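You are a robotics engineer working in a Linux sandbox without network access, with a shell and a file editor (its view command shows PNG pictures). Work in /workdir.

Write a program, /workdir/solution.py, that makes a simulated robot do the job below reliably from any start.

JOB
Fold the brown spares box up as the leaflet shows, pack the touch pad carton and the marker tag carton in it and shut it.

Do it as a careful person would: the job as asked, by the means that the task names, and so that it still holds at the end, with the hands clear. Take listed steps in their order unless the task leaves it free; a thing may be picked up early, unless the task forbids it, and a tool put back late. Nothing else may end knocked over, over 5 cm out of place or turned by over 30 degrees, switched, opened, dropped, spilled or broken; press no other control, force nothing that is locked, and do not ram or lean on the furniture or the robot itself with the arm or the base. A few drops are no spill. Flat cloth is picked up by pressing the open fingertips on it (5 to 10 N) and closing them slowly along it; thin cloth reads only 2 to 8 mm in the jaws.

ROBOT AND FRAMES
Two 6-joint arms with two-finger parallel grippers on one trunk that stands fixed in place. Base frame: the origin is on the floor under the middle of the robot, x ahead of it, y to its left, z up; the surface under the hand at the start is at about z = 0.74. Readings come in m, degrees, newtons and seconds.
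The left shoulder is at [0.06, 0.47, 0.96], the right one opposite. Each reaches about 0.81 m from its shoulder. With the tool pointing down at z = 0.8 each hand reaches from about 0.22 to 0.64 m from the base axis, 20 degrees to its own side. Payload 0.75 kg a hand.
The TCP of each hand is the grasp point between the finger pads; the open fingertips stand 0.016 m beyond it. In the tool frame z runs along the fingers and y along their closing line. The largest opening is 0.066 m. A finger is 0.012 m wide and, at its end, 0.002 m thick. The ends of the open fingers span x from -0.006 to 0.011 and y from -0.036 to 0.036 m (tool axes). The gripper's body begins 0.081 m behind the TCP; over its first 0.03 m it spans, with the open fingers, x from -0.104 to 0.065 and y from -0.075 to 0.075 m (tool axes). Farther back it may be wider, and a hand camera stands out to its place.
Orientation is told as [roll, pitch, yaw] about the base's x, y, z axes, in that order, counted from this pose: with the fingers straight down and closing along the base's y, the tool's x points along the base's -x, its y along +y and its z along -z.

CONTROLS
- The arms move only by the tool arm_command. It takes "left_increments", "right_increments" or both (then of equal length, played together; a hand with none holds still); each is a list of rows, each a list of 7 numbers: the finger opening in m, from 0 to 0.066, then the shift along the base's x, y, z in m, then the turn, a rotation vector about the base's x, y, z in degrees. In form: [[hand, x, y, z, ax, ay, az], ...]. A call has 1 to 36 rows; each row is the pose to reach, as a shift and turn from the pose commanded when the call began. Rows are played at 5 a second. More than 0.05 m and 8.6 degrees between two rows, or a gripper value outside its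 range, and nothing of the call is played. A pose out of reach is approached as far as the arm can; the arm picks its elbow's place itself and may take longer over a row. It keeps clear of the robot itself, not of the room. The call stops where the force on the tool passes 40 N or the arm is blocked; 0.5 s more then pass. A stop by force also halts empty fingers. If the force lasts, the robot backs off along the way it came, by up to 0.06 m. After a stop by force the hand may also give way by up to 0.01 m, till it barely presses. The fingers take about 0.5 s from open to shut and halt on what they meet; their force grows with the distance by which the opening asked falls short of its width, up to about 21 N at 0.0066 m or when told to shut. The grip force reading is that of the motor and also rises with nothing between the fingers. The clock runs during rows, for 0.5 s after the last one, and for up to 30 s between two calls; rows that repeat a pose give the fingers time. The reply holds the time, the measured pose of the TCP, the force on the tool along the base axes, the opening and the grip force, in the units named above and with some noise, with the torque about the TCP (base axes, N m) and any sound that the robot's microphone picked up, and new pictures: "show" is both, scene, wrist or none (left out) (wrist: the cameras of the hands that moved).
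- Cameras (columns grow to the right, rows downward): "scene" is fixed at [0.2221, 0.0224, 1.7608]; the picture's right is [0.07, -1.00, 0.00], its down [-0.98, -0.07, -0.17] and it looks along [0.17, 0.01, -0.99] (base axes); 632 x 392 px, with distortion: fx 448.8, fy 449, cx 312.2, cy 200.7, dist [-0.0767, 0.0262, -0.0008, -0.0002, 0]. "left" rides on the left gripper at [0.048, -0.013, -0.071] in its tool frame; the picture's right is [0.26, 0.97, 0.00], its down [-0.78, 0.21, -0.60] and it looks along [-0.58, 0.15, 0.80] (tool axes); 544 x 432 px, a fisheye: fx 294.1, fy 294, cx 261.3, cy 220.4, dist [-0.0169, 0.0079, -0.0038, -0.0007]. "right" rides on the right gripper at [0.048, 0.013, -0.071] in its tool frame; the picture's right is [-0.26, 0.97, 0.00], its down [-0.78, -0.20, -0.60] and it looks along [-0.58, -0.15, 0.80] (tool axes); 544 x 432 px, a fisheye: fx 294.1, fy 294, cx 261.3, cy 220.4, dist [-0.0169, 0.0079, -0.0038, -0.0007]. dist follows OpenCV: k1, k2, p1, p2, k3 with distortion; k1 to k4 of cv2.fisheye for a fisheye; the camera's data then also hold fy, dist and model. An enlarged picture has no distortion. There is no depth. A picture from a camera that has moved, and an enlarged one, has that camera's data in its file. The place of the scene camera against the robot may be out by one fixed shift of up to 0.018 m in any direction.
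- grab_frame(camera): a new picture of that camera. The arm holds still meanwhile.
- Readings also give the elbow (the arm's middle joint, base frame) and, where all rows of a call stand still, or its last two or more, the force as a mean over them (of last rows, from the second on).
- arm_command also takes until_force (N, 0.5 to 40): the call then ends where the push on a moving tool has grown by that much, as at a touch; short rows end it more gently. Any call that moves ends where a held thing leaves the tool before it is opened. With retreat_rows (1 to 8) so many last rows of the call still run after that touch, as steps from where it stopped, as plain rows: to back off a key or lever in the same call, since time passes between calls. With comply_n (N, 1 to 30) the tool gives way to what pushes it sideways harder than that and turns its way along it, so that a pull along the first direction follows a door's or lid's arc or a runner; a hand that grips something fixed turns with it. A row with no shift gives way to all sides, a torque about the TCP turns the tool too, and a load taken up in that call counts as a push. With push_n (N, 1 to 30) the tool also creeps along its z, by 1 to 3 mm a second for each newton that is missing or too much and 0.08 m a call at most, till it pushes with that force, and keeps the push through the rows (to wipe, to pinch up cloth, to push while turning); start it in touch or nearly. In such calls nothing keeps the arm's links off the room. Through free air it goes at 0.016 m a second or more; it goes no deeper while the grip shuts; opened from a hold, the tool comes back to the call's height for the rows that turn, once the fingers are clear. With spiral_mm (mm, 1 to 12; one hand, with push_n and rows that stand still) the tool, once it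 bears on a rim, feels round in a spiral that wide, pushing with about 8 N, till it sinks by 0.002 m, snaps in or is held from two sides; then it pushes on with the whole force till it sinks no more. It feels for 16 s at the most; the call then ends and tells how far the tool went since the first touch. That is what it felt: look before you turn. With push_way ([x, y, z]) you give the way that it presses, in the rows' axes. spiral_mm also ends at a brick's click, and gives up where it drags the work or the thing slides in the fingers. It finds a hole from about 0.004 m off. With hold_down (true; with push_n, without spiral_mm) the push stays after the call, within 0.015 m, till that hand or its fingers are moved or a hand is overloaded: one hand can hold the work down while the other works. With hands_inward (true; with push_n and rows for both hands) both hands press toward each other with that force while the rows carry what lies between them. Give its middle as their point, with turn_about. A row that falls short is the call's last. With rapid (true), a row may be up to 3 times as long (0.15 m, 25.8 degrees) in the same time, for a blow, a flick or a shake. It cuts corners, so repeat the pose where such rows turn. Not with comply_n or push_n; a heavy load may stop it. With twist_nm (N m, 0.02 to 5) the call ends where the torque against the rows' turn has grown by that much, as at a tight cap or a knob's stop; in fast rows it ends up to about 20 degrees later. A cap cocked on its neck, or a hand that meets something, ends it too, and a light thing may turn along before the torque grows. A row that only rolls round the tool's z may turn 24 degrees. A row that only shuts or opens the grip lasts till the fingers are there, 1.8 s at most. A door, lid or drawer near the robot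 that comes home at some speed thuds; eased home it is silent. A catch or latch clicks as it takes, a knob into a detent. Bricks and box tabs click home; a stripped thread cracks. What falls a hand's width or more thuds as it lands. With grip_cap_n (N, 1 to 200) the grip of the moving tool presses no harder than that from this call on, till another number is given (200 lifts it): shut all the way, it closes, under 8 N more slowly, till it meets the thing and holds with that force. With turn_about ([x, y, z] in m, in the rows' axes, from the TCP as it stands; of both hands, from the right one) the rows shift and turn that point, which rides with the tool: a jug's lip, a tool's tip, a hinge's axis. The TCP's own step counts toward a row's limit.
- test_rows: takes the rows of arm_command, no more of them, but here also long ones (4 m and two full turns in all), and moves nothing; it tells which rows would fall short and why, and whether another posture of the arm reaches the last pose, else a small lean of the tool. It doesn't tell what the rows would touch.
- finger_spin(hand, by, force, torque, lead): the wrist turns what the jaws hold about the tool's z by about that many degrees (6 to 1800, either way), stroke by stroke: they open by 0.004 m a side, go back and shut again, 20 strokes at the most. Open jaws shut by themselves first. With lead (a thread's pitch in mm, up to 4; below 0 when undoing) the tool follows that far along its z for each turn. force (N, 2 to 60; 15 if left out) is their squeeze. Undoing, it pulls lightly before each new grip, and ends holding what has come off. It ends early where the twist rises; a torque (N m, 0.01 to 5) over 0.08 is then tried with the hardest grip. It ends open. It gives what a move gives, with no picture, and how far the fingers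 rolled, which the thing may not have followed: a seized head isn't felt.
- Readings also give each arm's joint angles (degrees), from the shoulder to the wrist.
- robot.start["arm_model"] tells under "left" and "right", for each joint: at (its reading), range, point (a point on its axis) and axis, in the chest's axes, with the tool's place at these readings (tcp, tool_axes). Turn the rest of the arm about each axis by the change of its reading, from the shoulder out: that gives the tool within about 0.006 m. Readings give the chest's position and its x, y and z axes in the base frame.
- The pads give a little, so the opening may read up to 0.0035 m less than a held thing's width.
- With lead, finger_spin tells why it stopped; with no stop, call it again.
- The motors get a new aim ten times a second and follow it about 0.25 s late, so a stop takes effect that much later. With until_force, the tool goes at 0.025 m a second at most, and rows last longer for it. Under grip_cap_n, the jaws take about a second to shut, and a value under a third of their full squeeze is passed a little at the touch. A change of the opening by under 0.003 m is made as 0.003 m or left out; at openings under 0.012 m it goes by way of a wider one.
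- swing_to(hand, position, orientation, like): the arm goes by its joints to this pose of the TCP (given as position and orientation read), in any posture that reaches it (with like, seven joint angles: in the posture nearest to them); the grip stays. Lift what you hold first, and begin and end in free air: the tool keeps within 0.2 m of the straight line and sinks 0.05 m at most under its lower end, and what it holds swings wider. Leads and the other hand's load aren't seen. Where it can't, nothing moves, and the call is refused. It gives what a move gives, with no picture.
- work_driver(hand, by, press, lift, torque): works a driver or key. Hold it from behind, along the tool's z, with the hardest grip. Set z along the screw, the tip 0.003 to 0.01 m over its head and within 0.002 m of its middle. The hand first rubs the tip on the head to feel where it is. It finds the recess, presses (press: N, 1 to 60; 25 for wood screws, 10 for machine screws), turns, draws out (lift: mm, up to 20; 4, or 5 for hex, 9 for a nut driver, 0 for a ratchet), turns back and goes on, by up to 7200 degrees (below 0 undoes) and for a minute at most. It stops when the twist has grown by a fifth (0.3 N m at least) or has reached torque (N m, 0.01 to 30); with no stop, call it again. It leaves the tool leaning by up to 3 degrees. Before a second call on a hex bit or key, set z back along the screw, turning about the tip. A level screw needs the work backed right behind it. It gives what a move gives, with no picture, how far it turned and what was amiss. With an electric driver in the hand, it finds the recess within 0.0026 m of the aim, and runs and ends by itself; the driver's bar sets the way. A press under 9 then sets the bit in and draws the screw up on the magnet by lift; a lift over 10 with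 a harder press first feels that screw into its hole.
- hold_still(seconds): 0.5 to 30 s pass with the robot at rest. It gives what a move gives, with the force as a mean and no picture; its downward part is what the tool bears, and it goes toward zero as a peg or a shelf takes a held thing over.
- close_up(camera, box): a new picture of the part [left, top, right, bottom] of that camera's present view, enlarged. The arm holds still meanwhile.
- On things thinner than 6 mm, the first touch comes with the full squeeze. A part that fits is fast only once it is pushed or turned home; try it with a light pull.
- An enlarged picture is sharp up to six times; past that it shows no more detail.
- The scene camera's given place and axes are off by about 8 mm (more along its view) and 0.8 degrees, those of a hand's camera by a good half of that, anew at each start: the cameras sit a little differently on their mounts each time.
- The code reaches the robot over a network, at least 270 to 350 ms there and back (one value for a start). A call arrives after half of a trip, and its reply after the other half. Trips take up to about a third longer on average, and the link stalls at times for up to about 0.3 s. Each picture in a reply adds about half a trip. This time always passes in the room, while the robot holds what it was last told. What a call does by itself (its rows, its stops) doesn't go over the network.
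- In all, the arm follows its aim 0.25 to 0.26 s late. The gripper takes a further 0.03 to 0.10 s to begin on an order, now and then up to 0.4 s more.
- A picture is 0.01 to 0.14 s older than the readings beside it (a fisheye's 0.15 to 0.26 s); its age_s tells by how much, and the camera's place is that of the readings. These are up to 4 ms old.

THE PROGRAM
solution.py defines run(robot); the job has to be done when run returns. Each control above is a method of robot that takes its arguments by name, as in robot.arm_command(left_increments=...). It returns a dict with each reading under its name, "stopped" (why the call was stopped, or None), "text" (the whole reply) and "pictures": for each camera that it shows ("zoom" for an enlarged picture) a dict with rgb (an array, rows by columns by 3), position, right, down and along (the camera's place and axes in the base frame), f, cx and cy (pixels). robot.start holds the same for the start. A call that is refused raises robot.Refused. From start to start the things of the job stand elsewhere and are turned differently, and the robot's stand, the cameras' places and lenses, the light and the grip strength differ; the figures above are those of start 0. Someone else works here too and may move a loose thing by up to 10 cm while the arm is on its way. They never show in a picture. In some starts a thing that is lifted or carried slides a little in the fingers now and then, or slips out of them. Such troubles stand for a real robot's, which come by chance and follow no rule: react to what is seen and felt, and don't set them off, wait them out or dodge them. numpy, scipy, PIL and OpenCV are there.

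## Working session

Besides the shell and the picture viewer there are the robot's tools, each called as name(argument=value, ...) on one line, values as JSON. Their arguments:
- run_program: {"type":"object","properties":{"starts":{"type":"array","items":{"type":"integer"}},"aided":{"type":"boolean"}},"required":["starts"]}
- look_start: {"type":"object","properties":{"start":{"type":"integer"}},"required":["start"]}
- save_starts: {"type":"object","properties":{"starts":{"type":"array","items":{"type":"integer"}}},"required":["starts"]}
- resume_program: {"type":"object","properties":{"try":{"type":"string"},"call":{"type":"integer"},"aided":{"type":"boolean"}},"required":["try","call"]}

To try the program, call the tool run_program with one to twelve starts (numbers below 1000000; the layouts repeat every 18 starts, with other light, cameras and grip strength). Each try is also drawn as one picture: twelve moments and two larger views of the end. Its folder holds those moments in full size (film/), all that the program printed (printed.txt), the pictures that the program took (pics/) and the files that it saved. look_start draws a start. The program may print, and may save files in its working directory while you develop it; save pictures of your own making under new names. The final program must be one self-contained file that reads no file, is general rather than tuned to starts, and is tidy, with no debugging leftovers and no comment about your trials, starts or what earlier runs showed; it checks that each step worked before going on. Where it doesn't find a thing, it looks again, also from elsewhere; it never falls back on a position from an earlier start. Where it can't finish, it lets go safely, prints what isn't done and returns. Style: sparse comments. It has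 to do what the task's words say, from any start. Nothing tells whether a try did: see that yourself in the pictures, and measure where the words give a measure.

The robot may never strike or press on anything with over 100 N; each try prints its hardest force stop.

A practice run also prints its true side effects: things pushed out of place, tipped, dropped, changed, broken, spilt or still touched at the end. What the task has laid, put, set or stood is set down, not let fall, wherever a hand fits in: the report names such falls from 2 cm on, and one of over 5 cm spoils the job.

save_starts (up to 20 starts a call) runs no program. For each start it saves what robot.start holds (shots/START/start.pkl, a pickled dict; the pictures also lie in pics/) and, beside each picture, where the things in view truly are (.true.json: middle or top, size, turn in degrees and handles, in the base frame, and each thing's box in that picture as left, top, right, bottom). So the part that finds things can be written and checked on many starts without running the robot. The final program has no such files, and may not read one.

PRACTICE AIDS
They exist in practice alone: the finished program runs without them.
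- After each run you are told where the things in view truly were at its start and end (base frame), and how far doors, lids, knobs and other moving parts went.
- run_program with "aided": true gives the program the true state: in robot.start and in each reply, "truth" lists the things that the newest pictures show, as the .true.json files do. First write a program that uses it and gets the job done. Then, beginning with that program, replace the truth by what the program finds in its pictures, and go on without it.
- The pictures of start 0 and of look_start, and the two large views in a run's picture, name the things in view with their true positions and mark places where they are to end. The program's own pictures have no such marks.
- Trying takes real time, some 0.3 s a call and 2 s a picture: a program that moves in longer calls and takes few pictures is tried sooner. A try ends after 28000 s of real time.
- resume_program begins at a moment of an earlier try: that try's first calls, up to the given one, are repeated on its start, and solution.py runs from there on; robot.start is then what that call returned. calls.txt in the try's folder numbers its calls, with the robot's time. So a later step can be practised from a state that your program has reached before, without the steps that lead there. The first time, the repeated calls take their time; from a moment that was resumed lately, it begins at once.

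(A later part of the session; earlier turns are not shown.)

run_program(starts=[35,19,22,24,26,29,30,31,33,34], aided=true)

```text
start 35: the program ran to its end; ended at 844 s after 199 calls; force stops 1, the hardest at 40 N; side effects: none; picture: runs/061_start35/film.png
truly, at the start (base frame, m): brown spares box middle [0.339, 0.039, 0.741], turned 26.0 degrees; touch pad carton middle [0.492, -0.244, 0.749], turned -71.0 degrees; brown spares box inside top [0.339, 0.04, 0.743], turned 26.0 degrees; marker tag carton middle [0.233, -0.246, 0.749], turned 28.0 degrees; tennis ball middle [0.292, -0.426, 0.777], turned -55.0 degrees; brown spares box right side middle [0.439, 0.088, 0.741], turned to 0.0 degrees (shut 90.0, open 0.0); small black dish middle [0.292, -0.426, 0.75], turned -55.0 degrees; brown spares box back wall middle [0.288, 0.142, 0.741], turned to -0.0 degrees (shut 90.0, open 0.0); brown spares box front wall middle [0.391, -0.065, 0.741], turned to -0.0 degrees (shut 90.0, open 0.0); brown spares box left side middle [0.24, -0.01, 0.741], turned to 0.0 degrees (shut 90.0, open 0.0); brown spares box right back ear middle [0.387, 0.191, 0.741], turned to 0.0 degrees (shut 90.0, open 0.0); brown spares box wall top middle [0.403, -0.089, 0.741], turned to -0.0 degrees (shut 90.0, open 0.0); brown spares box right front ear middle [0.491, -0.017, 0.741], turned to -0.0 degrees (shut 90.0, open 0.0); brown spares box left back ear middle [0.189, 0.093, 0.741], turned to 0.0 degrees (shut 90.0, open 0.0); brown spares box left front ear middle [0.293, -0.116, 0.741], turned to -0.0 degrees (shut 90.0, open 0.0); brown spares box inner wall middle [0.415, -0.114, 0.741], turned to 0.0 degrees (shut 90.0, open 0.0)
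truly, at the end (base frame, m): brown spares box middle [0.398, 0.044, 0.741], turned 0.0 degrees; brown spares box wall top middle [0.399, -0.045, 0.79], turned to 81.3 degrees (shut 90.0, open 0.0); brown spares box front wall middle [0.399, -0.048, 0.766], turned to 89.5 degrees (shut 90.0, open 0.0); brown spares box lid flap middle [0.398, -0.037, 0.77], turned to 88.3 degrees (shut 90.0, open 0.0); brown spares box inner wall middle [0.399, -0.041, 0.767], turned to 97.8 degrees (shut 90.0, open 0.0); tennis ball middle [0.292, -0.426, 0.777], turned -55.0 degrees; small black dish middle [0.292, -0.426, 0.75], turned -55.0 degrees; brown spares box lid middle [0.398, 0.05, 0.79], turned to 91.5 degrees (shut 90.0, open 0.0); brown spares box left lid wing middle [0.315, 0.046, 0.771], turned to 87.7 degrees (shut 90.0, open 0.0); brown spares box left side middle [0.311, 0.043, 0.766], turned to 89.2 degrees (shut 90.0, open 0.0); brown spares box right lid wing middle [0.481, 0.048, 0.771], turned to 87.7 degrees (shut 90.0, open 0.0); brown spares box right side middle [0.485, 0.044, 0.766], turned to 89.1 degrees (shut 90.0, open 0.0); brown spares box back wall middle [0.397, 0.136, 0.766], turned to 88.3 degrees (shut 90.0, open 0.0)
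truly, parts that move: brown spares box right side turns from 90 (shut) to 0 (open) degrees: 0 at the start, 0 to 149 on the way, 89.1 at the end; brown spares box back wall turns from 90 (shut) to 0 (open) degrees: -0 at the start, -2.3 to 90.6 on the way, 88.3 at the end; brown spares box front wall turns from 90 (shut) to 0 (open) degrees: -0 at the start, -0 to 90.6 on the way, 89.5 at the end; brown spares box left side turns from 90 (shut) to 0 (open) degrees: 0 at the start, 0 to 151.4 on the way, 89.2 at the end; brown spares box right back ear turns from 90 (shut) to 0 (open) degrees: 0 at the start, -37.3 to 154.4 on the way, 89.5 at the end; brown spares box wall top turns from 90 (shut) to 0 (open) degrees: -0 at the start, -0 to 97.6 on the way, 81.3 at the end; brown spares box right front ear turns from 90 (shut) to 0 (open) degrees: -0 at the start, -37.3 to 157.1 on the way, 89.7 at the end; brown spares box left back ear turns from 90 (shut) to 0 (open) degrees: 0 at the start, -46.6 to 153.9 on the way, 89.9 at the end
N
  #138 TEXT stops so far: 1, the hardest at 40 N
  #139 TEXT stops so far: 1, the hardest at 40 N
  #141 TEXT stops so far: 1, the hardest at 40 N
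  #142 TEXT stops so far: 1, the hardest at 40 N
  #143 TEXT stops so far: 1, the hardest at 40 N
  #145 TEXT stops so far: 1, the hardest at 40 N
  #146 TEXT stops so far: 1, the hardest at 40 N
  #147 TEXT stops so far: 1, the hardest at 40 N
  #149 TEXT stops so far: 1, the hardest at 40 N
  #150 TEXT stops so far: 1, the hardest at 40 N
  #151 TEXT stops so far: 1, the hardest at 40 N
  #153 TEXT stops so far: 1, the hardest at 40 N
  #154 TEXT stops so far: 1, the hardest at 40 N
  #155 TEXT stops so far: 1, the hardest at 40 N
  #156 TEXT stops so far: 1, the hardest at 40 N
  #157 TEXT stops so far: 1, the hardest at 40 N
  #158 TEXT stops so far: 1, the hardest at 40 N
  #160 TEXT stops so far: 1, the hardest at 40 N
  #163 TEXT stops so far: 1, the hardest at 40 N
  #164 TEXT stops so far: 1, the hardest at 40 N
  #165 TEXT stops so far: 1, the hardest at 40 N
  #166 TEXT stops so far: 1, the hardest at 40 N
  #167 TEXT stops so far: 1, the hardest at 40 N
  #168 TEXT stops so far: 1, the hardest at 40 N
  #170 TEXT stops so far: 1, the hardest at 40 N
  #173 TEXT stops so far: 1, the hardest at 40 N
  #174 TEXT stops so far: 1, the hardest at 40 N
  #175 TEXT stops so far: 1, the hardest at 40 N
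  #177 TEXT stops so far: 1, the hardest at 40 N
  #180 TEXT stops so far: 1, the hardest at 40 N
  #181 TEXT stops so far: 1, the hardest at 40 N
  #182 TEXT stops so far: 1, the hardest at 40 N
  #183 TEXT stops so far: 1, the hardest at 40 N
  #184 TEXT stops so far: 1, the hardest at 40 N
  #185 TEXT stops so far: 1, the hardest at 40 N
  #187 TEXT stops so far: 1, the hardest at 40 N
  #188 TEXT stops so far: 1, the hardest at 40 N
  #189 TEXT stops so far: 1, the hardest at 40 N
  #190 TEXT stops so far: 1, the hardest at 40 N
  #191 TEXT stops so far: 1, the hardest at 40 N
  #192 TEXT stops so far: 1, the hardest at 40 N
  #193 TEXT stops so far: 1, the hardest at 40 N
  #194 TEXT stops so far: 1, the hardest at 40 N
  #195 TEXT stops so far: 1, the hardest at 40 N
  #196 TEXT stops so far: 1, the hardest at 40 N
  #197 TEXT stops so far: 1, the hardest at 40 N
  #198 TEXT stops so far: 1, the hardest at 40 N
The box is folded, packed and shut.
tries
22311111111131
== fold_side+1 #34 [398.1  33.3  -1.4] Fs=19 ERR Fs-8
== close_lid #199 [398.6  42.3  -0.1] bw=89 lid=94 Nw=93 Fw=85 fl=99 ERR Nw+5 fl+11

start 19: the program ran to its end; ended at 782 s after 181 calls; force stops 0; side effects: none; picture: runs/061_start19/film.png
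truly, at the start (base frame, m): brown spares box middle [0.39, -0.032, 0.741], turned 10.0 degrees; touch pad carton middle [0.334, -0.319, 0.749], turned 132.0 degrees; brown spares box inside top [0.39, -0.03, 0.743], turned 10.0 degrees; marker tag carton middle [0.524, -0.293, 0.749], turned -108.0 degrees; brown spares box back wall middle [0.37, 0.082, 0.741], turned to -0.0 degrees (shut 90.0, open 0.0); brown spares box left back ear middle [0.261, 0.062, 0.741], turned to 0.0 degrees (shut 90.0, open 0.0); brown spares box left front ear middle [0.303, -0.167, 0.741], turned to -0.0 degrees (shut 90.0, open 0.0); brown spares box inner wall middle [0.421, -0.199, 0.741], turned to 0.0 degrees (shut 90.0, open 0.0); tennis ball middle [0.486, -0.426, 0.777], turned -54.0 degrees; brown spares box left side middle [0.282, -0.051, 0.741], turned to 0.0 degrees (shut 90.0, open 0.0); brown spares box wall top middle [0.416, -0.173, 0.741], turned to -0.0 degrees (shut 90.0, open 0.0); brown spares box lid middle [0.35, 0.191, 0.741], turned to 0.0 degrees (shut 90.0, open 0.0); brown spares box right back ear middle [0.479, 0.101, 0.741], turned to 0.0 degrees (shut 90.0, open 0.0); brown spares box front wall middle [0.411, -0.146, 0.741], turned to -0.0 degrees (shut 90.0, open 0.0); brown spares box left lid wing middle [0.251, 0.176, 0.741], turned to 0.0 degrees (shut 90.0, open 0.0); small black dish middle [0.486, -0.426, 0.75], turned -54.0 degrees
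truly, at the end (base frame, m): brown spares box middle [0.403, 0.043, 0.741], turned 1.0 degrees; brown spares box wall top middle [0.404, -0.045, 0.79], turned to 81.8 degrees (shut 90.0, open 0.0); brown spares box front wall middle [0.404, -0.048, 0.766], turned to 89.5 degrees (shut 90.0, open 0.0); brown spares box lid flap middle [0.404, -0.037, 0.77], turned to 88.0 degrees (shut 90.0, open 0.0); brown spares box inner wall middle [0.404, -0.041, 0.767], turned to 97.3 degrees (shut 90.0, open 0.0); brown spares box lid middle [0.403, 0.05, 0.79], turned to 91.7 degrees (shut 90.0, open 0.0); brown spares box left lid wing middle [0.321, 0.046, 0.771], turned to 87.8 degrees (shut 90.0, open 0.0); brown spares box left side middle [0.317, 0.043, 0.766], turned to 89.9 degrees (shut 90.0, open 0.0); tennis ball middle [0.486, -0.426, 0.777], turned -54.0 degrees; small black dish middle [0.486, -0.426, 0.75], turned -54.0 degrees; brown spares box right lid wing middle [0.486, 0.048, 0.771], turned to 87.7 degrees (shut 90.0, open 0.0); brown spares box right side middle [0.49, 0.044, 0.766], turned to 89.1 degrees (shut 90.0, open 0.0); brown spares box back wall middle [0.402, 0.136, 0.766], turned to 88.1 degrees (shut 90.0, open 0.0)
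truly, parts that move: brown spares box back wall turns from 90 (shut) to 0 (open) degrees: -0 at the start, -2.3 to 90.7 on the way, 88.1 at the end; brown spares box left back ear turns from 90 (shut) to 0 (open) degrees: 0 at the start, -57.5 to 153.1 on the way, 89.6 at the end; brown spares box left front ear turns from 90 (shut) to 0 (open) degrees: -0 at the start, -57.6 to 152.6 on the way, 89.6 at the end; brown spares box inner wall turns from 90 (shut) to 0 (open) degrees: 0 at the start, 0 to 111.5 on the way, 97.3 at the end; brown spares box left side turns from 90 (shut) to 0 (open) degrees: 0 at the start, 0 to 154.5 on the way, 89.9 at the end; brown spares box wall top turns from 90 (shut) to 0 (open) degrees: -0 at the start, -0 to 98.2 on the way, 81.8 at the end; brown spares box lid turns from 90 (shut) to 0 (open) degrees: 0 at the start, -5.4 to 91.7 on the way, 91.7 at the end; brown spares box right back ear turns from 90 (shut) to 0 (open) degrees: 0 at the start, -35.3 to 152.3 on the way, 89.8 at the end
  #107 ['heard: click, click']
The box is folded, packed and shut.
tries
22211111111121
== fold_side+1 #33 [392.6  32.1   0.2] Fs=18 FB=3 ERR Fs-8
== close_lid #181 [407.5  44.7   0.9] bw=89 lid=91 Nw=93 Fw=73 fl=105 ERR Nw+5 Fw-15 fl+17

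start 22: the program ran to its end; ended at 775 s after 180 calls; force stops 0; side effects: none; picture: runs/061_start22/film.png
truly, at the start (base frame, m): brown spares box middle [0.466, -0.054, 0.741], turned 3.0 degrees; touch pad carton middle [0.294, -0.288, 0.749], turned -1.0 degrees; brown spares box inside top [0.466, -0.052, 0.743], turned 3.0 degrees; marker tag carton middle [0.435, -0.336, 0.749], turned -111.0 degrees; brown spares box left back ear middle [0.351, 0.056, 0.741], turned to 0.0 degrees (shut 90.0, open 0.0); brown spares box left side middle [0.356, -0.059, 0.741], turned to 0.0 degrees (shut 90.0, open 0.0); brown spares box back wall middle [0.461, 0.062, 0.741], turned to -0.0 degrees (shut 90.0, open 0.0); brown spares box left lid wing middle [0.355, 0.171, 0.741], turned to 0.0 degrees (shut 90.0, open 0.0); brown spares box lid middle [0.456, 0.172, 0.741], turned to 0.0 degrees (shut 90.0, open 0.0); brown spares box left front ear middle [0.361, -0.176, 0.741], turned to -0.0 degrees (shut 90.0, open 0.0); brown spares box right back ear middle [0.571, 0.066, 0.741], turned to 0.0 degrees (shut 90.0, open 0.0); tennis ball middle [0.366, -0.453, 0.777], turned -96.0 degrees; brown spares box inner wall middle [0.474, -0.224, 0.741], turned to 0.0 degrees (shut 90.0, open 0.0); brown spares box wall top middle [0.473, -0.197, 0.741], turned to -0.0 degrees (shut 90.0, open 0.0); brown spares box right side middle [0.577, -0.049, 0.741], turned to 0.0 degrees (shut 90.0, open 0.0); brown spares box front wall middle [0.471, -0.17, 0.741], turned to -0.0 degrees (shut 90.0, open 0.0)
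truly, at the end (base frame, m): brown spares box middle [0.404, 0.036, 0.741], turned 0.0 degrees; brown spares box inside top [0.404, 0.038, 0.743], turned 0.0 degrees; brown spares box wall top middle [0.404, -0.052, 0.79], turned to 82.8 degrees (shut 90.0, open 0.0); brown spares box front wall middle [0.404, -0.056, 0.766], turned to 89.5 degrees (shut 90.0, open 0.0); brown spares box lid flap middle [0.404, -0.045, 0.771], turned to 88.1 degrees (shut 90.0, open 0.0); brown spares box inner wall middle [0.404, -0.049, 0.767], turned to 97.4 degrees (shut 90.0, open 0.0); tennis ball middle [0.366, -0.453, 0.777], turned -96.0 degrees; brown spares box lid middle [0.404, 0.042, 0.79], turned to 90.7 degrees (shut 90.0, open 0.0); brown spares box left lid wing middle [0.321, 0.039, 0.771], turned to 87.8 degrees (shut 90.0, open 0.0); brown spares box left side middle [0.318, 0.036, 0.766], turned to 89.8 degrees (shut 90.0, open 0.0); small black dish middle [0.366, -0.453, 0.75], turned -96.0 degrees; brown spares box right lid wing middle [0.487, 0.039, 0.771], turned to 87.7 degrees (shut 90.0, open 0.0); brown spares box right side middle [0.491, 0.036, 0.766], turned to 89.1 degrees (shut 90.0, open 0.0); brown spares box back wall middle [0.404, 0.128, 0.766], turned to 89.1 degrees (shut 90.0, open 0.0)
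truly, parts that move: brown spares box left back ear turns from 90 (shut) to 0 (open) degrees: 0 at the start, -62.5 to 155.4 on the way, 90.2 at the end; brown spares box left side turns from 90 (shut) to 0 (open) degrees: 0 at the start, 0 to 155.9 on the way, 89.8 at the end; brown spares box back wall turns from 90 (shut) to 0 (open) degrees: -0 at the start, -2.2 to 90.5 on the way, 89.1 at the end; brown spares box left lid wing turns from 90 (shut) to 0 (open) degrees: 0 at the start, -0.2 to 145.9 on the way, 87.8 at the end; brown spares box lid turns from 90 (shut) to 0 (open) degrees: 0 at the start, -4.3 to 90.7 on the way, 90.7 at the end; brown spares box left front ear turns from 90 (shut) to 0 (open) degrees: -0 at the start, -62.5 to 151.9 on the way, 89.6 at the end; brown spares box right back ear turns from 90 (shut) to 0 (open) degrees: 0 at the start, -25.3 to 152.6 on the way, 89.5 at the end; brown spares box inner wall turns from 90 (shut) to 0 (open) degrees: 0 at the start, 0 to 107.3 on the way, 97.4 at the end
  #107 ['heard: click, click']
The box is folded, packed and shut.
tries
22211111111121
== fold_side+1 #34 [396.2  28.1  -0. ] Fs=17 FF=2 FB=2 ERR Fs-7
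== close_lid #180 [403.4  34.7   0.2] bw=89 lid=95 Nw=93 Fw=87 fl=102 ERR Nw+5 fl+14

start 24: the program ran to its end; ended at 777 s after 179 calls; force stops 0; side effects: none; picture: runs/061_start24/film.png
truly, at the start (base frame, m): brown spares box middle [0.402, 0.001, 0.741], turned -6.0 degrees; touch pad carton middle [0.426, -0.28, 0.749], turned 4.0 degrees; brown spares box inside top [0.402, 0.002, 0.743], turned -6.0 degrees; marker tag carton middle [0.544, -0.3, 0.749], turned 107.0 degrees; tennis ball middle [0.47, -0.424, 0.777], turned -85.0 degrees; small black dish middle [0.47, -0.424, 0.75], turned -85.0 degrees; brown spares box inner wall middle [0.384, -0.169, 0.741], turned to 0.0 degrees (shut 90.0, open 0.0); brown spares box wall top middle [0.387, -0.142, 0.741], turned to -0.0 degrees (shut 90.0, open 0.0); brown spares box front wall middle [0.39, -0.115, 0.741], turned to -0.0 degrees (shut 90.0, open 0.0); brown spares box right front ear middle [0.5, -0.128, 0.741], turned to -0.0 degrees (shut 90.0, open 0.0); brown spares box left side middle [0.292, 0.012, 0.741], turned to 0.0 degrees (shut 90.0, open 0.0); brown spares box left front ear middle [0.28, -0.105, 0.741], turned to -0.0 degrees (shut 90.0, open 0.0); brown spares box left back ear middle [0.304, 0.127, 0.741], turned to 0.0 degrees (shut 90.0, open 0.0); brown spares box back wall middle [0.414, 0.116, 0.741], turned to -0.0 degrees (shut 90.0, open 0.0); brown spares box right side middle [0.512, -0.011, 0.741], turned to 0.0 degrees (shut 90.0, open 0.0); brown spares box left lid wing middle [0.325, 0.239, 0.741], turned to 0.0 degrees (shut 90.0, open 0.0)
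truly, at the end (base frame, m): brown spares box middle [0.404, 0.032, 0.741], turned 1.0 degrees; brown spares box inside top [0.404, 0.034, 0.743], turned 1.0 degrees; brown spares box wall top middle [0.405, -0.056, 0.79], turned to 82.2 degrees (shut 90.0, open 0.0); brown spares box front wall middle [0.405, -0.059, 0.766], turned to 89.5 degrees (shut 90.0, open 0.0); brown spares box lid flap middle [0.405, -0.048, 0.771], turned to 88.3 degrees (shut 90.0, open 0.0); brown spares box inner wall middle [0.405, -0.052, 0.767], turned to 96.9 degrees (shut 90.0, open 0.0); tennis ball middle [0.47, -0.424, 0.777], turned -85.0 degrees; brown spares box lid middle [0.404, 0.039, 0.79], turned to 91.5 degrees (shut 90.0, open 0.0); brown spares box left lid wing middle [0.321, 0.034, 0.771], turned to 87.7 degrees (shut 90.0, open 0.0); brown spares box left side middle [0.317, 0.031, 0.766], turned to 89.3 degrees (shut 90.0, open 0.0); small black dish middle [0.47, -0.424, 0.75], turned -85.0 degrees; brown spares box right lid wing middle [0.486, 0.037, 0.771], turned to 87.6 degrees (shut 90.0, open 0.0); brown spares box right side middle [0.49, 0.034, 0.766], turned to 89.1 degrees (shut 90.0, open 0.0); brown spares box back wall middle [0.402, 0.125, 0.766], turned to 88.3 degrees (shut 90.0, open 0.0)
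truly, parts that move: brown spares box inner wall turns from 90 (shut) to 0 (open) degrees: 0 at the start, 0 to 111 on the way, 96.9 at the end; brown spares box wall top turns from 90 (shut) to 0 (open) degrees: -0 at the start, -0 to 97 on the way, 82.2 at the end; brown spares box front wall turns from 90 (shut) to 0 (open) degrees: -0 at the start, -0 to 90.5 on the way, 89.5 at the end; brown spares box right front ear turns from 90 (shut) to 0 (open) degrees: -0 at the start, -25.8 to 158.5 on the way, 89.6 at the end; brown spares box left side turns from 90 (shut) to 0 (open) degrees: 0 at the start, 0 to 148.8 on the way, 89.3 at the end; brown spares box left front ear turns from 90 (shut) to 0 (open) degrees: -0 at the start, -36.6 to 153.2 on the way, 89.6 at the end; brown spares box left back ear turns from 90 (shut) to 0 (open) degrees: 0 at the start, -36.5 to 155.4 on the way, 90.3 at the end; brown spares box back wall turns from 90 (shut) to 0 (open) degrees: -0 at the start, -2.3 to 90.5 on the way, 88.3 at the end
  #105 ['heard: click, click']
The box is folded, packed and shut.
tries
22211111111121
== close_lid #179 [403.9  30.8   1. ] bw=88 lid=90 Nw=95 Fw=77 fl=93 ERR Nw+7 fl+5 Fw-11

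start 26: the program ran to its end; ended at 770 s after 180 calls; force stops 0; side effects: none; picture: runs/061_start26/film.png
truly, at the start (base frame, m): brown spares box middle [0.314, 0.04, 0.741], turned 1.0 degrees; touch pad carton middle [0.368, -0.254, 0.749], turned -76.0 degrees; brown spares box inside top [0.314, 0.041, 0.743], turned 1.0 degrees; marker tag carton middle [0.571, -0.255, 0.749], turned 141.0 degrees; tennis ball middle [0.37, -0.425, 0.777], turned -100.0 degrees; small black dish middle [0.37, -0.425, 0.75], turned -100.0 degrees; brown spares box left side middle [0.203, 0.038, 0.741], turned to 0.0 degrees (shut 90.0, open 0.0); brown spares box front wall middle [0.315, -0.076, 0.741], turned to -0.0 degrees (shut 90.0, open 0.0); brown spares box wall top middle [0.315, -0.103, 0.741], turned to -0.0 degrees (shut 90.0, open 0.0); brown spares box left front ear middle [0.205, -0.079, 0.741], turned to -0.0 degrees (shut 90.0, open 0.0); brown spares box right side middle [0.424, 0.041, 0.741], turned to 0.0 degrees (shut 90.0, open 0.0); brown spares box back wall middle [0.312, 0.155, 0.741], turned to -0.0 degrees (shut 90.0, open 0.0); brown spares box inner wall middle [0.316, -0.13, 0.741], turned to 0.0 degrees (shut 90.0, open 0.0); brown spares box left back ear middle [0.202, 0.153, 0.741], turned to 0.0 degrees (shut 90.0, open 0.0); brown spares box right front ear middle [0.426, -0.076, 0.741], turned to -0.0 degrees (shut 90.0, open 0.0); brown spares box right back ear middle [0.422, 0.156, 0.741], turned to 0.0 degrees (shut 90.0, open 0.0)
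truly, at the end (base frame, m): brown spares box middle [0.398, 0.035, 0.741], turned 0.0 degrees; brown spares box wall top middle [0.399, -0.054, 0.79], turned to 82.0 degrees (shut 90.0, open 0.0); brown spares box front wall middle [0.399, -0.057, 0.766], turned to 89.5 degrees (shut 90.0, open 0.0); brown spares box lid flap middle [0.399, -0.046, 0.77], turned to 87.3 degrees (shut 90.0, open 0.0); brown spares box inner wall middle [0.399, -0.05, 0.767], turned to 97.1 degrees (shut 90.0, open 0.0); tennis ball middle [0.37, -0.425, 0.777], turned -100.0 degrees; small black dish middle [0.37, -0.425, 0.75], turned -100.0 degrees; brown spares box lid middle [0.398, 0.042, 0.79], turned to 92.3 degrees (shut 90.0, open 0.0); brown spares box left lid wing middle [0.315, 0.038, 0.771], turned to 87.7 degrees (shut 90.0, open 0.0); brown spares box left side middle [0.311, 0.034, 0.766], turned to 89.3 degrees (shut 90.0, open 0.0); brown spares box right lid wing middle [0.481, 0.039, 0.771], turned to 87.7 degrees (shut 90.0, open 0.0); brown spares box right side middle [0.485, 0.035, 0.766], turned to 89.2 degrees (shut 90.0, open 0.0); brown spares box back wall middle [0.397, 0.127, 0.766], turned to 87.5 degrees (shut 90.0, open 0.0)
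truly, parts that move: brown spares box left side turns from 90 (shut) to 0 (open) degrees: 0 at the start, 0 to 149.2 on the way, 89.3 at the end; brown spares box front wall turns from 90 (shut) to 0 (open) degrees: -0 at the start, -0 to 90.6 on the way, 89.5 at the end; brown spares box wall top turns from 90 (shut) to 0 (open) degrees: -0 at the start, -0 to 97.5 on the way, 82 at the end; brown spares box left front ear turns from 90 (shut) to 0 (open) degrees: -0 at the start, -38.2 to 153.5 on the way, 89.6 at the end; brown spares box right side turns from 90 (shut) to 0 (open) degrees: 0 at the start, 0 to 147.2 on the way, 89.2 at the end; brown spares box back wall turns from 90 (shut) to 0 (open) degrees: -0 at the start, -2.3 to 90.6 on the way, 87.5 at the end; brown spares box inner wall turns from 90 (shut) to 0 (open) degrees: 0 at the start, 0 to 111.5 on the way, 97.1 at the end; brown spares box left back ear turns from 90 (shut) to 0 (open) degrees: 0 at the start, -38.1 to 153.2 on the way, 89.7 at the end
  #107 ['heard: click, click']
The box is folded, packed and shut.
tries
22211111111121
== fold_side+1 #33 [390.3  35.    0.2] Fs=19 ERR Fs-8
== close_lid #180 [396.8  34.1   0.3] bw=88 lid=90 Nw=95 Fw=75 fl=102 ERR Nw+7 Fw-13 fl+15

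start 29: the program ran to its end; ended at 798 s after 186 calls; force stops 0; side effects: none; picture: runs/061_start29/film.png
truly, at the start (base frame, m): brown spares box middle [0.439, 0.011, 0.741], turned -11.0 degrees; touch pad carton middle [0.407, -0.317, 0.749], turned 138.0 degrees; brown spares box inside top [0.439, 0.012, 0.743], turned -11.0 degrees; marker tag carton middle [0.516, -0.28, 0.749], turned 10.0 degrees; brown spares box left side middle [0.33, 0.031, 0.741], turned to 0.0 degrees (shut 90.0, open 0.0); brown spares box left back ear middle [0.351, 0.144, 0.741], turned to 0.0 degrees (shut 90.0, open 0.0); brown spares box left front ear middle [0.308, -0.084, 0.741], turned to -0.0 degrees (shut 90.0, open 0.0); brown spares box back wall middle [0.46, 0.125, 0.741], turned to -0.0 degrees (shut 90.0, open 0.0); brown spares box front wall middle [0.417, -0.103, 0.741], turned to -0.0 degrees (shut 90.0, open 0.0); brown spares box wall top middle [0.412, -0.13, 0.741], turned to -0.0 degrees (shut 90.0, open 0.0); tennis ball middle [0.555, -0.433, 0.777], turned -86.0 degrees; brown spares box left lid wing middle [0.382, 0.255, 0.741], turned to 0.0 degrees (shut 90.0, open 0.0); brown spares box right side middle [0.547, -0.01, 0.741], turned to 0.0 degrees (shut 90.0, open 0.0); brown spares box inner wall middle [0.407, -0.156, 0.741], turned to 0.0 degrees (shut 90.0, open 0.0); brown spares box lid middle [0.481, 0.233, 0.741], turned to 0.0 degrees (shut 90.0, open 0.0); brown spares box right back ear middle [0.569, 0.103, 0.741], turned to 0.0 degrees (shut 90.0, open 0.0)
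truly, at the end (base frame, m): brown spares box middle [0.395, 0.032, 0.741], turned 2.0 degrees; brown spares box wall top middle [0.398, -0.056, 0.79], turned to 84.0 degrees (shut 90.0, open 0.0); brown spares box front wall middle [0.398, -0.059, 0.766], turned to 89.4 degrees (shut 90.0, open 0.0); brown spares box lid flap middle [0.397, -0.048, 0.77], turned to 87.1 degrees (shut 90.0, open 0.0); brown spares box inner wall middle [0.398, -0.052, 0.767], turned to 95.1 degrees (shut 90.0, open 0.0); brown spares box lid middle [0.395, 0.04, 0.79], turned to 92.5 degrees (shut 90.0, open 0.0); brown spares box left lid wing middle [0.312, 0.034, 0.771], turned to 87.8 degrees (shut 90.0, open 0.0); brown spares box left side middle [0.309, 0.03, 0.766], turned to 89.8 degrees (shut 90.0, open 0.0); brown spares box right lid wing middle [0.478, 0.039, 0.771], turned to 87.7 degrees (shut 90.0, open 0.0); brown spares box right side middle [0.482, 0.035, 0.766], turned to 89.2 degrees (shut 90.0, open 0.0); tennis ball middle [0.555, -0.433, 0.777], turned -86.0 degrees; brown spares box back wall middle [0.392, 0.125, 0.766], turned to 87.3 degrees (shut 90.0, open 0.0); small black dish middle [0.555, -0.433, 0.75], turned -86.0 degrees
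truly, parts that move: brown spares box left side turns from 90 (shut) to 0 (open) degrees: 0 at the start, 0 to 153.9 on the way, 89.8 at the end; brown spares box left back ear turns from 90 (shut) to 0 (open) degrees: 0 at the start, -56 to 155 on the way, 89.4 at the end; brown spares box left front ear turns from 90 (shut) to 0 (open) degrees: -0 at the start, -56 to 151.8 on the way, 89.6 at the end; brown spares box back wall turns from 90 (shut) to 0 (open) degrees: -0 at the start, -2.3 to 90.5 on the way, 87.3 at the end; brown spares box front wall turns from 90 (shut) to 0 (open) degrees: -0 at the start, -0 to 90.5 on the way, 89.4 at the end; brown spares box wall top turns from 90 (shut) to 0 (open) degrees: -0 at the start, -0 to 97.8 on the way, 84 at the end; brown spares box left lid wing turns from 90 (shut) to 0 (open) degrees: 0 at the start, -0.2 to 144.9 on the way, 87.8 at the end; brown spares box right side turns from 90 (shut) to 0 (open) degrees: 0 at the start, 0 to 148.3 on the way, 89.2 at the end
  #111 ['heard: click, click']
The box is folded, packed and shut.
tries
32211111111121
== fold_side+1 #37 [390.9  37.6   0.1] Fs=17 FF=3 ERR Fs-8
== close_lid #186 [401.3  28.1   1.2] bw=89 lid=97 Nw=93 Fw=84 fl=99 ERR Nw+5 fl+12

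start 30: the program ran to its end; ended at 1271 s after 314 calls; force stops 4, the hardest at 40 N; side effects: none; picture: runs/061_start30/film.png
truly, at the start (base frame, m): brown spares box middle [0.441, 0.029, 0.741], turned 6.0 degrees; touch pad carton middle [0.342, -0.258, 0.749], turned 114.0 degrees; brown spares box inside top [0.44, 0.03, 0.743], turned 6.0 degrees; marker tag carton middle [0.575, -0.221, 0.749], turned 92.0 degrees; brown spares box left side middle [0.331, 0.016, 0.741], turned to 0.0 degrees (shut 90.0, open 0.0); brown spares box left back ear middle [0.318, 0.131, 0.741], turned to 0.0 degrees (shut 90.0, open 0.0); brown spares box back wall middle [0.428, 0.144, 0.741], turned to -0.0 degrees (shut 90.0, open 0.0); brown spares box left lid wing middle [0.315, 0.246, 0.741], turned to 0.0 degrees (shut 90.0, open 0.0); brown spares box left front ear middle [0.344, -0.1, 0.741], turned to -0.0 degrees (shut 90.0, open 0.0); brown spares box lid middle [0.415, 0.254, 0.741], turned to 0.0 degrees (shut 90.0, open 0.0); brown spares box front wall middle [0.454, -0.086, 0.741], turned to -0.0 degrees (shut 90.0, open 0.0); brown spares box right side middle [0.551, 0.041, 0.741], turned to 0.0 degrees (shut 90.0, open 0.0); brown spares box right back ear middle [0.537, 0.156, 0.741], turned to 0.0 degrees (shut 90.0, open 0.0); brown spares box inner wall middle [0.46, -0.14, 0.741], turned to 0.0 degrees (shut 90.0, open 0.0); brown spares box wall top middle [0.457, -0.113, 0.741], turned to -0.0 degrees (shut 90.0, open 0.0); tennis ball middle [0.499, -0.36, 0.777], turned -78.0 degrees
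truly, at the end (base frame, m): brown spares box middle [0.396, 0.034, 0.741], turned -1.0 degrees; touch pad carton middle [0.431, 0.034, 0.752], turned -4.0 degrees; brown spares box inside top [0.396, 0.036, 0.743], turned -1.0 degrees; marker tag carton middle [0.363, 0.037, 0.752], turned -180.0 degrees; brown spares box lid flap middle [0.4, 0.218, 0.94], turned to 87.4 degrees (shut 90.0, open 0.0); brown spares box wall top middle [0.395, -0.054, 0.79], turned to 82.4 degrees (shut 90.0, open 0.0); brown spares box left lid wing middle [0.312, 0.185, 0.863], turned to 75.6 degrees (shut 90.0, open 0.0); brown spares box lid middle [0.399, 0.198, 0.853], turned to 21.0 degrees (shut 90.0, open 0.0); tennis ball middle [0.499, -0.36, 0.777], turned -78.0 degrees; brown spares box front wall middle [0.395, -0.058, 0.766], turned to 89.4 degrees (shut 90.0, open 0.0); brown spares box inner wall middle [0.395, -0.051, 0.767], turned to 96.7 degrees (shut 90.0, open 0.0); small black dish middle [0.499, -0.36, 0.75], turned -78.0 degrees; brown spares box right lid wing middle [0.483, 0.181, 0.864], turned to 85.0 degrees (shut 90.0, open 0.0); brown spares box left side middle [0.309, 0.036, 0.766], turned to 88.8 degrees (shut 90.0, open 0.0); brown spares box right side middle [0.483, 0.033, 0.766], turned to 88.9 degrees (shut 90.0, open 0.0); brown spares box back wall middle [0.398, 0.143, 0.758], turned to 43.4 degrees (shut 90.0, open 0.0)
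truly, parts that move: brown spares box left side turns from 90 (shut) to 0 (open) degrees: 0 at the start, 0 to 157.6 on the way, 88.8 at the end; brown spares box left back ear turns from 90 (shut) to 0 (open) degrees: 0 at the start, -67.6 to 157.4 on the way, 91.9 at the end; brown spares box back wall turns from 90 (shut) to 0 (open) degrees: -0 at the start, -2.3 to 90.9 on the way, 43.4 at the end; brown spares box left lid wing turns from 90 (shut) to 0 (open) degrees: 0 at the start, 0 to 144 on the way, 75.6 at the end; brown spares box left front ear turns from 90 (shut) to 0 (open) degrees: -0 at the start, -67.7 to 154.8 on the way, 89.6 at the end; brown spares box lid turns from 90 (shut) to 0 (open) degrees: 0 at the start, -6.2 to 42.2 on the way, 21 at the end; brown spares box front wall turns from 90 (shut) to 0 (open) degrees: -0 at the start, -0 to 90.6 on the way, 89.4 at the end; brown spares box right side turns from 90 (shut) to 0 (open) degrees: 0 at the start, 0 to 147.4 on the way, 88.9 at the end
the hardest at 40 N
  (in close_lid, state 28, #264-273)
  #274 TEXT stops so far: 3, the hardest at 40 N
  #275 TEXT stops so far: 3, the hardest at 40 N
  #276 TEXT stops so far: 3, the hardest at 40 N
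  #278 TEXT stops so far: 3, the hardest at 40 N
  #279 TEXT stops so far: 3, the hardest at 40 N
  #280 TEXT stops so far: 3, the hardest at 40 N
  #281 TEXT stops so far: 3, the hardest at 40 N
  #282 TEXT stops so far: 3, the hardest at 40 N
  #284 TEXT stops so far: 3, the hardest at 40 N
  #285 TEXT stops so far: 3, the hardest at 40 N
  #286 STOP stopped in row 13 (left hand): the held thing left the tool; the commanded pose is now the
  #286 TEXT stops so far: 3, the hardest at 40 N
  #287 TEXT stops so far: 3, the hardest at 40 N
  #289 TEXT stops so far: 3, the hardest at 40 N
  #290 TEXT stops so far: 3, the hardest at 40 N
  #291 TEXT stops so far: 3, the hardest at 40 N
  #292 TEXT stops so far: 3, the hardest at 40 N
  #293 TEXT stops so far: 3, the hardest at 40 N
  #295 TEXT stops so far: 3, the hardest at 40 N
  #296 TEXT stops so far: 3, the hardest at 40 N
  #297 TEXT stops so far: 3, the hardest at 40 N
  #298 TEXT stops so far: 3, the hardest at 40 N
  #299 TEXT stops so far: 3, the hardest at 40 N
  #300 TEXT stops so far: 3, the hardest at 40 N
  #301 TEXT stops so far: 3, the hardest at 40 N
  #302 STOP stopped in row 12 (right hand): the force on the tool passed its limit at 40 N (the readin
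  #302 TEXT stops so far: 4, the hardest at 40 N
Looking again, since stopped in row 12 (right hand): the force on the tool passed its limit at 40 N (the readings are from after the stop); the commanded pose is now the measured one.
  #303 TEXT stops so far: 4, the hardest at 40 N
  (in close_lid, state 31, #294-303)
  #304 TEXT stops so far: 4, the hardest at 40 N
  #305 TEXT stops so far: 4, the hardest at 40 N
  #306 TEXT stops so far: 4, the hardest at 40 N
  #308 TEXT stops so far: 4, the hardest at 40 N
  #309 TEXT stops so far: 4, the hardest at 40 N
  #310 TEXT stops so far: 4, the hardest at 40 N
  #311 TEXT stops so far: 4, the hardest at 40 N
  #312 TEXT stops so far: 4, the hardest at 40 N
Stopping, since shutting the lid did not succeed. Not done: shutting the lid.
  #314 TEXT stops so far: 4, the hardest at 40 N
tries
222111111111314
== fold_side+1 #33 [396.5  34.4  -1.1] Fs=18 ERR Fs-7
== close_lid #229 [402.6   8.5  -0.8] bw=45 lid=20 Nw=74 Fw=89 fl=85 ERR Fw+4
== move_home #313 [399.2  32.8  -1. ] bw=45 lid=19 Nw=74 Fw=86 fl=86

start 31: the program ran to its end; ended at 777 s after 180 calls; force stops 0; side effects: none; picture: runs/061_start31/film.png
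truly, at the start (base frame, m): brown spares box middle [0.488, 0.042, 0.741], turned 3.0 degrees; touch pad carton middle [0.387, -0.303, 0.749], turned -89.0 degrees; brown spares box inside top [0.488, 0.044, 0.743], turned 3.0 degrees; marker tag carton middle [0.598, -0.253, 0.749], turned 56.0 degrees; brown spares box left side middle [0.377, 0.037, 0.741], turned to 0.0 degrees (shut 90.0, open 0.0); brown spares box left back ear middle [0.372, 0.152, 0.741], turned to 0.0 degrees (shut 90.0, open 0.0); tennis ball middle [0.471, -0.422, 0.777], turned -122.0 degrees; brown spares box left front ear middle [0.383, -0.08, 0.741], turned to -0.0 degrees (shut 90.0, open 0.0); small black dish middle [0.471, -0.422, 0.75], turned -122.0 degrees; brown spares box inner wall middle [0.496, -0.128, 0.741], turned to 0.0 degrees (shut 90.0, open 0.0); brown spares box left lid wing middle [0.377, 0.267, 0.741], turned to 0.0 degrees (shut 90.0, open 0.0); brown spares box back wall middle [0.482, 0.158, 0.741], turned to -0.0 degrees (shut 90.0, open 0.0); brown spares box wall top middle [0.494, -0.101, 0.741], turned to -0.0 degrees (shut 90.0, open 0.0); brown spares box front wall middle [0.493, -0.074, 0.741], turned to -0.0 degrees (shut 90.0, open 0.0); brown spares box lid middle [0.477, 0.268, 0.741], turned to 0.0 degrees (shut 90.0, open 0.0); brown spares box right front ear middle [0.603, -0.07, 0.741], turned to -0.0 degrees (shut 90.0, open 0.0)
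truly, at the end (base frame, m): brown spares box inside top [0.396, 0.033, 0.743], turned 0.0 degrees; brown spares box wall top middle [0.395, -0.057, 0.79], turned to 81.3 degrees (shut 90.0, open 0.0); brown spares box front wall middle [0.395, -0.06, 0.766], turned to 89.5 degrees (shut 90.0, open 0.0); brown spares box lid flap middle [0.395, -0.049, 0.771], turned to 87.2 degrees (shut 90.0, open 0.0); brown spares box inner wall middle [0.395, -0.053, 0.767], turned to 97.8 degrees (shut 90.0, open 0.0); tennis ball middle [0.471, -0.422, 0.777], turned -122.0 degrees; brown spares box lid middle [0.396, 0.039, 0.79], turned to 92.4 degrees (shut 90.0, open 0.0); brown spares box left lid wing middle [0.313, 0.036, 0.771], turned to 87.7 degrees (shut 90.0, open 0.0); brown spares box left side middle [0.309, 0.032, 0.766], turned to 89.4 degrees (shut 90.0, open 0.0); small black dish middle [0.471, -0.422, 0.75], turned -122.0 degrees; brown spares box right lid wing middle [0.478, 0.035, 0.771], turned to 87.7 degrees (shut 90.0, open 0.0); brown spares box right side middle [0.482, 0.031, 0.766], turned to 89.2 degrees (shut 90.0, open 0.0); brown spares box back wall middle [0.396, 0.124, 0.766], turned to 87.3 degrees (shut 90.0, open 0.0)
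truly, parts that move: brown spares box left side turns from 90 (shut) to 0 (open) degrees: 0 at the start, 0 to 149 on the way, 89.4 at the end; brown spares box left back ear turns from 90 (shut) to 0 (open) degrees: 0 at the start, -37.3 to 155.3 on the way, 89.4 at the end; brown spares box left front ear turns from 90 (shut) to 0 (open) degrees: -0 at the start, -37.3 to 153.1 on the way, 89.6 at the end; brown spares box inner wall turns from 90 (shut) to 0 (open) degrees: 0 at the start, 0 to 109.8 on the way, 97.8 at the end; brown spares box left lid wing turns from 90 (shut) to 0 (open) degrees: 0 at the start, -0.5 to 144.9 on the way, 87.7 at the end; brown spares box back wall turns from 90 (shut) to 0 (open) degrees: -0 at the start, -2.3 to 90.5 on the way, 87.3 at the end; brown spares box wall top turns from 90 (shut) to 0 (open) degrees: -0 at the start, -0 to 97.4 on the way, 81.3 at the end; brown spares box front wall turns from 90 (shut) to 0 (open) degrees: -0 at the start, -0 to 90.6 on the way, 89.5 at the end
  #107 ['heard: click, click']
The box is folded, packed and shut.
tries
22211111111121
== close_lid #180 [401.   33.9   0.2] bw=87 lid=93 Nw=93 Fw=84 fl=90 ERR Nw+5

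start 33: the program ran to its end; ended at 833 s after 193 calls; force stops 0; side effects: none; picture: runs/061_start33/film.png
truly, at the start (base frame, m): brown spares box middle [0.498, 0.008, 0.741], turned -6.0 degrees; touch pad carton middle [0.356, -0.273, 0.749], turned -3.0 degrees; brown spares box inside top [0.498, 0.009, 0.743], turned -6.0 degrees; marker tag carton middle [0.608, -0.26, 0.749], turned -107.0 degrees; brown spares box left side middle [0.388, 0.019, 0.741], turned to 0.0 degrees (shut 90.0, open 0.0); tennis ball middle [0.439, -0.425, 0.777], turned -92.0 degrees; brown spares box left back ear middle [0.401, 0.134, 0.741], turned to 0.0 degrees (shut 90.0, open 0.0); brown spares box left front ear middle [0.376, -0.098, 0.741], turned to -0.0 degrees (shut 90.0, open 0.0); brown spares box inner wall middle [0.48, -0.162, 0.741], turned to 0.0 degrees (shut 90.0, open 0.0); small black dish middle [0.439, -0.425, 0.75], turned -92.0 degrees; brown spares box wall top middle [0.483, -0.135, 0.741], turned to -0.0 degrees (shut 90.0, open 0.0); brown spares box front wall middle [0.486, -0.108, 0.741], turned to -0.0 degrees (shut 90.0, open 0.0); brown spares box back wall middle [0.51, 0.123, 0.741], turned to -0.0 degrees (shut 90.0, open 0.0); brown spares box left lid wing middle [0.422, 0.246, 0.741], turned to 0.0 degrees (shut 90.0, open 0.0); brown spares box lid middle [0.522, 0.233, 0.741], turned to 0.0 degrees (shut 90.0, open 0.0); brown spares box right front ear middle [0.596, -0.121, 0.741], turned to -0.0 degrees (shut 90.0, open 0.0)
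truly, at the end (base frame, m): brown spares box wall top middle [0.397, -0.056, 0.79], turned to 81.6 degrees (shut 90.0, open 0.0); brown spares box front wall middle [0.397, -0.06, 0.766], turned to 89.5 degrees (shut 90.0, open 0.0); brown spares box lid flap middle [0.397, -0.048, 0.771], turned to 87.1 degrees (shut 90.0, open 0.0); brown spares box inner wall middle [0.397, -0.052, 0.767], turned to 97.4 degrees (shut 90.0, open 0.0); tennis ball middle [0.439, -0.425, 0.777], turned -92.0 degrees; brown spares box lid middle [0.397, 0.039, 0.79], turned to 92.5 degrees (shut 90.0, open 0.0); brown spares box left lid wing middle [0.314, 0.036, 0.771], turned to 87.7 degrees (shut 90.0, open 0.0); small black dish middle [0.439, -0.425, 0.75], turned -92.0 degrees; brown spares box left side middle [0.31, 0.032, 0.766], turned to 89.5 degrees (shut 90.0, open 0.0); brown spares box right lid wing middle [0.48, 0.036, 0.771], turned to 87.7 degrees (shut 90.0, open 0.0); brown spares box right side middle [0.484, 0.032, 0.766], turned to 89.2 degrees (shut 90.0, open 0.0); brown spares box back wall middle [0.397, 0.125, 0.766], turned to 87.3 degrees (shut 90.0, open 0.0)
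truly, parts that move: brown spares box left side turns from 90 (shut) to 0 (open) degrees: 0 at the start, 0 to 153.4 on the way, 89.5 at the end; brown spares box left back ear turns from 90 (shut) to 0 (open) degrees: 0 at the start, -53.9 to 153.7 on the way, 89.4 at the end; brown spares box left front ear turns from 90 (shut) to 0 (open) degrees: -0 at the start, -53.9 to 152.3 on the way, 89.6 at the end; brown spares box inner wall turns from 90 (shut) to 0 (open) degrees: 0 at the start, 0 to 109.1 on the way, 97.4 at the end; brown spares box wall top turns from 90 (shut) to 0 (open) degrees: -0 at the start, -0 to 97.5 on the way, 81.6 at the end; brown spares box front wall turns from 90 (shut) to 0 (open) degrees: -0 at the start, -0 to 90.4 on the way, 89.5 at the end; brown spares box back wall turns from 90 (shut) to 0 (open) degrees: -0 at the start, -2.2 to 90.5 on the way, 87.3 at the end; brown spares box left lid wing turns from 90 (shut) to 0 (open) degrees: 0 at the start, 0 to 145.3 on the way, 87.7 at the end
  #111 ['heard: click, click']
Looking again, since the marker tag carton is not squarely in the fingers.
  (in pack, state 18, #162-168)
The box is folded, packed and shut.
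tries
32211111111131
== close_lid #193 [400.2  27.4  -0. ] bw=87 lid=94 Nw=93 Fw=78 fl=90 ERR Nw+5 Fw-10

start 34: the program ran to its end; ended at 806 s after 188 calls; force stops 0; side effects: none; picture: runs/061_start34/film.png
truly, at the start (base frame, m): brown spares box middle [0.383, -0.012, 0.741], turned -8.0 degrees; touch pad carton middle [0.286, -0.315, 0.749], turned 4.0 degrees; brown spares box inside top [0.383, -0.01, 0.743], turned -8.0 degrees; marker tag carton middle [0.551, -0.244, 0.749], turned 136.0 degrees; brown spares box back wall middle [0.398, 0.103, 0.741], turned to -0.0 degrees (shut 90.0, open 0.0); brown spares box left side middle [0.273, 0.003, 0.741], turned to 0.0 degrees (shut 90.0, open 0.0); brown spares box left back ear middle [0.289, 0.117, 0.741], turned to 0.0 degrees (shut 90.0, open 0.0); brown spares box right side middle [0.493, -0.026, 0.741], turned to 0.0 degrees (shut 90.0, open 0.0); brown spares box front wall middle [0.368, -0.126, 0.741], turned to -0.0 degrees (shut 90.0, open 0.0); brown spares box right back ear middle [0.508, 0.088, 0.741], turned to 0.0 degrees (shut 90.0, open 0.0); brown spares box left front ear middle [0.258, -0.113, 0.741], turned to -0.0 degrees (shut 90.0, open 0.0); brown spares box lid middle [0.413, 0.213, 0.741], turned to 0.0 degrees (shut 90.0, open 0.0); brown spares box wall top middle [0.364, -0.153, 0.741], turned to -0.0 degrees (shut 90.0, open 0.0); brown spares box left lid wing middle [0.313, 0.229, 0.741], turned to 0.0 degrees (shut 90.0, open 0.0); brown spares box inner wall middle [0.361, -0.18, 0.741], turned to 0.0 degrees (shut 90.0, open 0.0); brown spares box right front ear middle [0.477, -0.142, 0.741], turned to -0.0 degrees (shut 90.0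, open 0.0)
truly, at the end (base frame, m): brown spares box middle [0.399, 0.036, 0.741], turned 0.0 degrees; brown spares box inside top [0.399, 0.038, 0.743], turned 0.0 degrees; brown spares box wall top middle [0.399, -0.053, 0.79], turned to 82.9 degrees (shut 90.0, open 0.0); brown spares box front wall middle [0.399, -0.056, 0.766], turned to 89.4 degrees (shut 90.0, open 0.0); brown spares box lid flap middle [0.399, -0.044, 0.77], turned to 87.1 degrees (shut 90.0, open 0.0); brown spares box inner wall middle [0.399, -0.049, 0.767], turned to 96.2 degrees (shut 90.0, open 0.0); tennis ball middle [0.509, -0.37, 0.777], turned -90.0 degrees; brown spares box lid middle [0.399, 0.043, 0.79], turned to 92.5 degrees (shut 90.0, open 0.0); brown spares box left lid wing middle [0.316, 0.04, 0.771], turned to 87.7 degrees (shut 90.0, open 0.0); brown spares box left side middle [0.312, 0.036, 0.766], turned to 89.3 degrees (shut 90.0, open 0.0); small black dish middle [0.509, -0.37, 0.75], turned -90.0 degrees; brown spares box right lid wing middle [0.482, 0.04, 0.771], turned to 87.7 degrees (shut 90.0, open 0.0); brown spares box right side middle [0.486, 0.036, 0.766], turned to 89.2 degrees (shut 90.0, open 0.0); brown spares box back wall middle [0.398, 0.129, 0.766], turned to 87.3 degrees (shut 90.0, open 0.0)
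truly, parts that move: brown spares box back wall turns from 90 (shut) to 0 (open) degrees: -0 at the start, -2.4 to 90.5 on the way, 87.3 at the end; brown spares box left side turns from 90 (shut) to 0 (open) degrees: 0 at the start, 0 to 147.2 on the way, 89.3 at the end; brown spares box left back ear turns from 90 (shut) to 0 (open) degrees: 0 at the start, -29.8 to 152.6 on the way, 89.4 at the end; brown spares box right side turns from 90 (shut) to 0 (open) degrees: 0 at the start, 0 to 148.4 on the way, 89.2 at the end; brown spares box front wall turns from 90 (shut) to 0 (open) degrees: -0 at the start, -0 to 90.5 on the way, 89.4 at the end; brown spares box right back ear turns from 90 (shut) to 0 (open) degrees: 0 at the start, -34.5 to 155.9 on the way, 89.5 at the end; brown spares box left front ear turns from 90 (shut) to 0 (open) degrees: -0 at the start, -29.9 to 153.6 on the way, 89.6 at the end; brown spares box lid turns from 90 (shut) to 0 (open) degrees: 0 at the start, -1.8 to 92.5 on the way, 92.5 at the end
  #107 ['heard: click, click']
Looking again, since the marker tag carton is not squarely in the fingers.
  (in pack, state 17, #157-163)
The box is folded, packed and shut.
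tries
22211111111131
== fold_side+1 #33 [394.9  28.7  -0.4] Fs=19 FB=4 ERR Fs-8
== close_lid #188 [396.5  32.1  -0.4] bw=88 lid=92 Nw=92 Fw=66 fl=107 ERR Nw+4 fl+20 Fw-22
```

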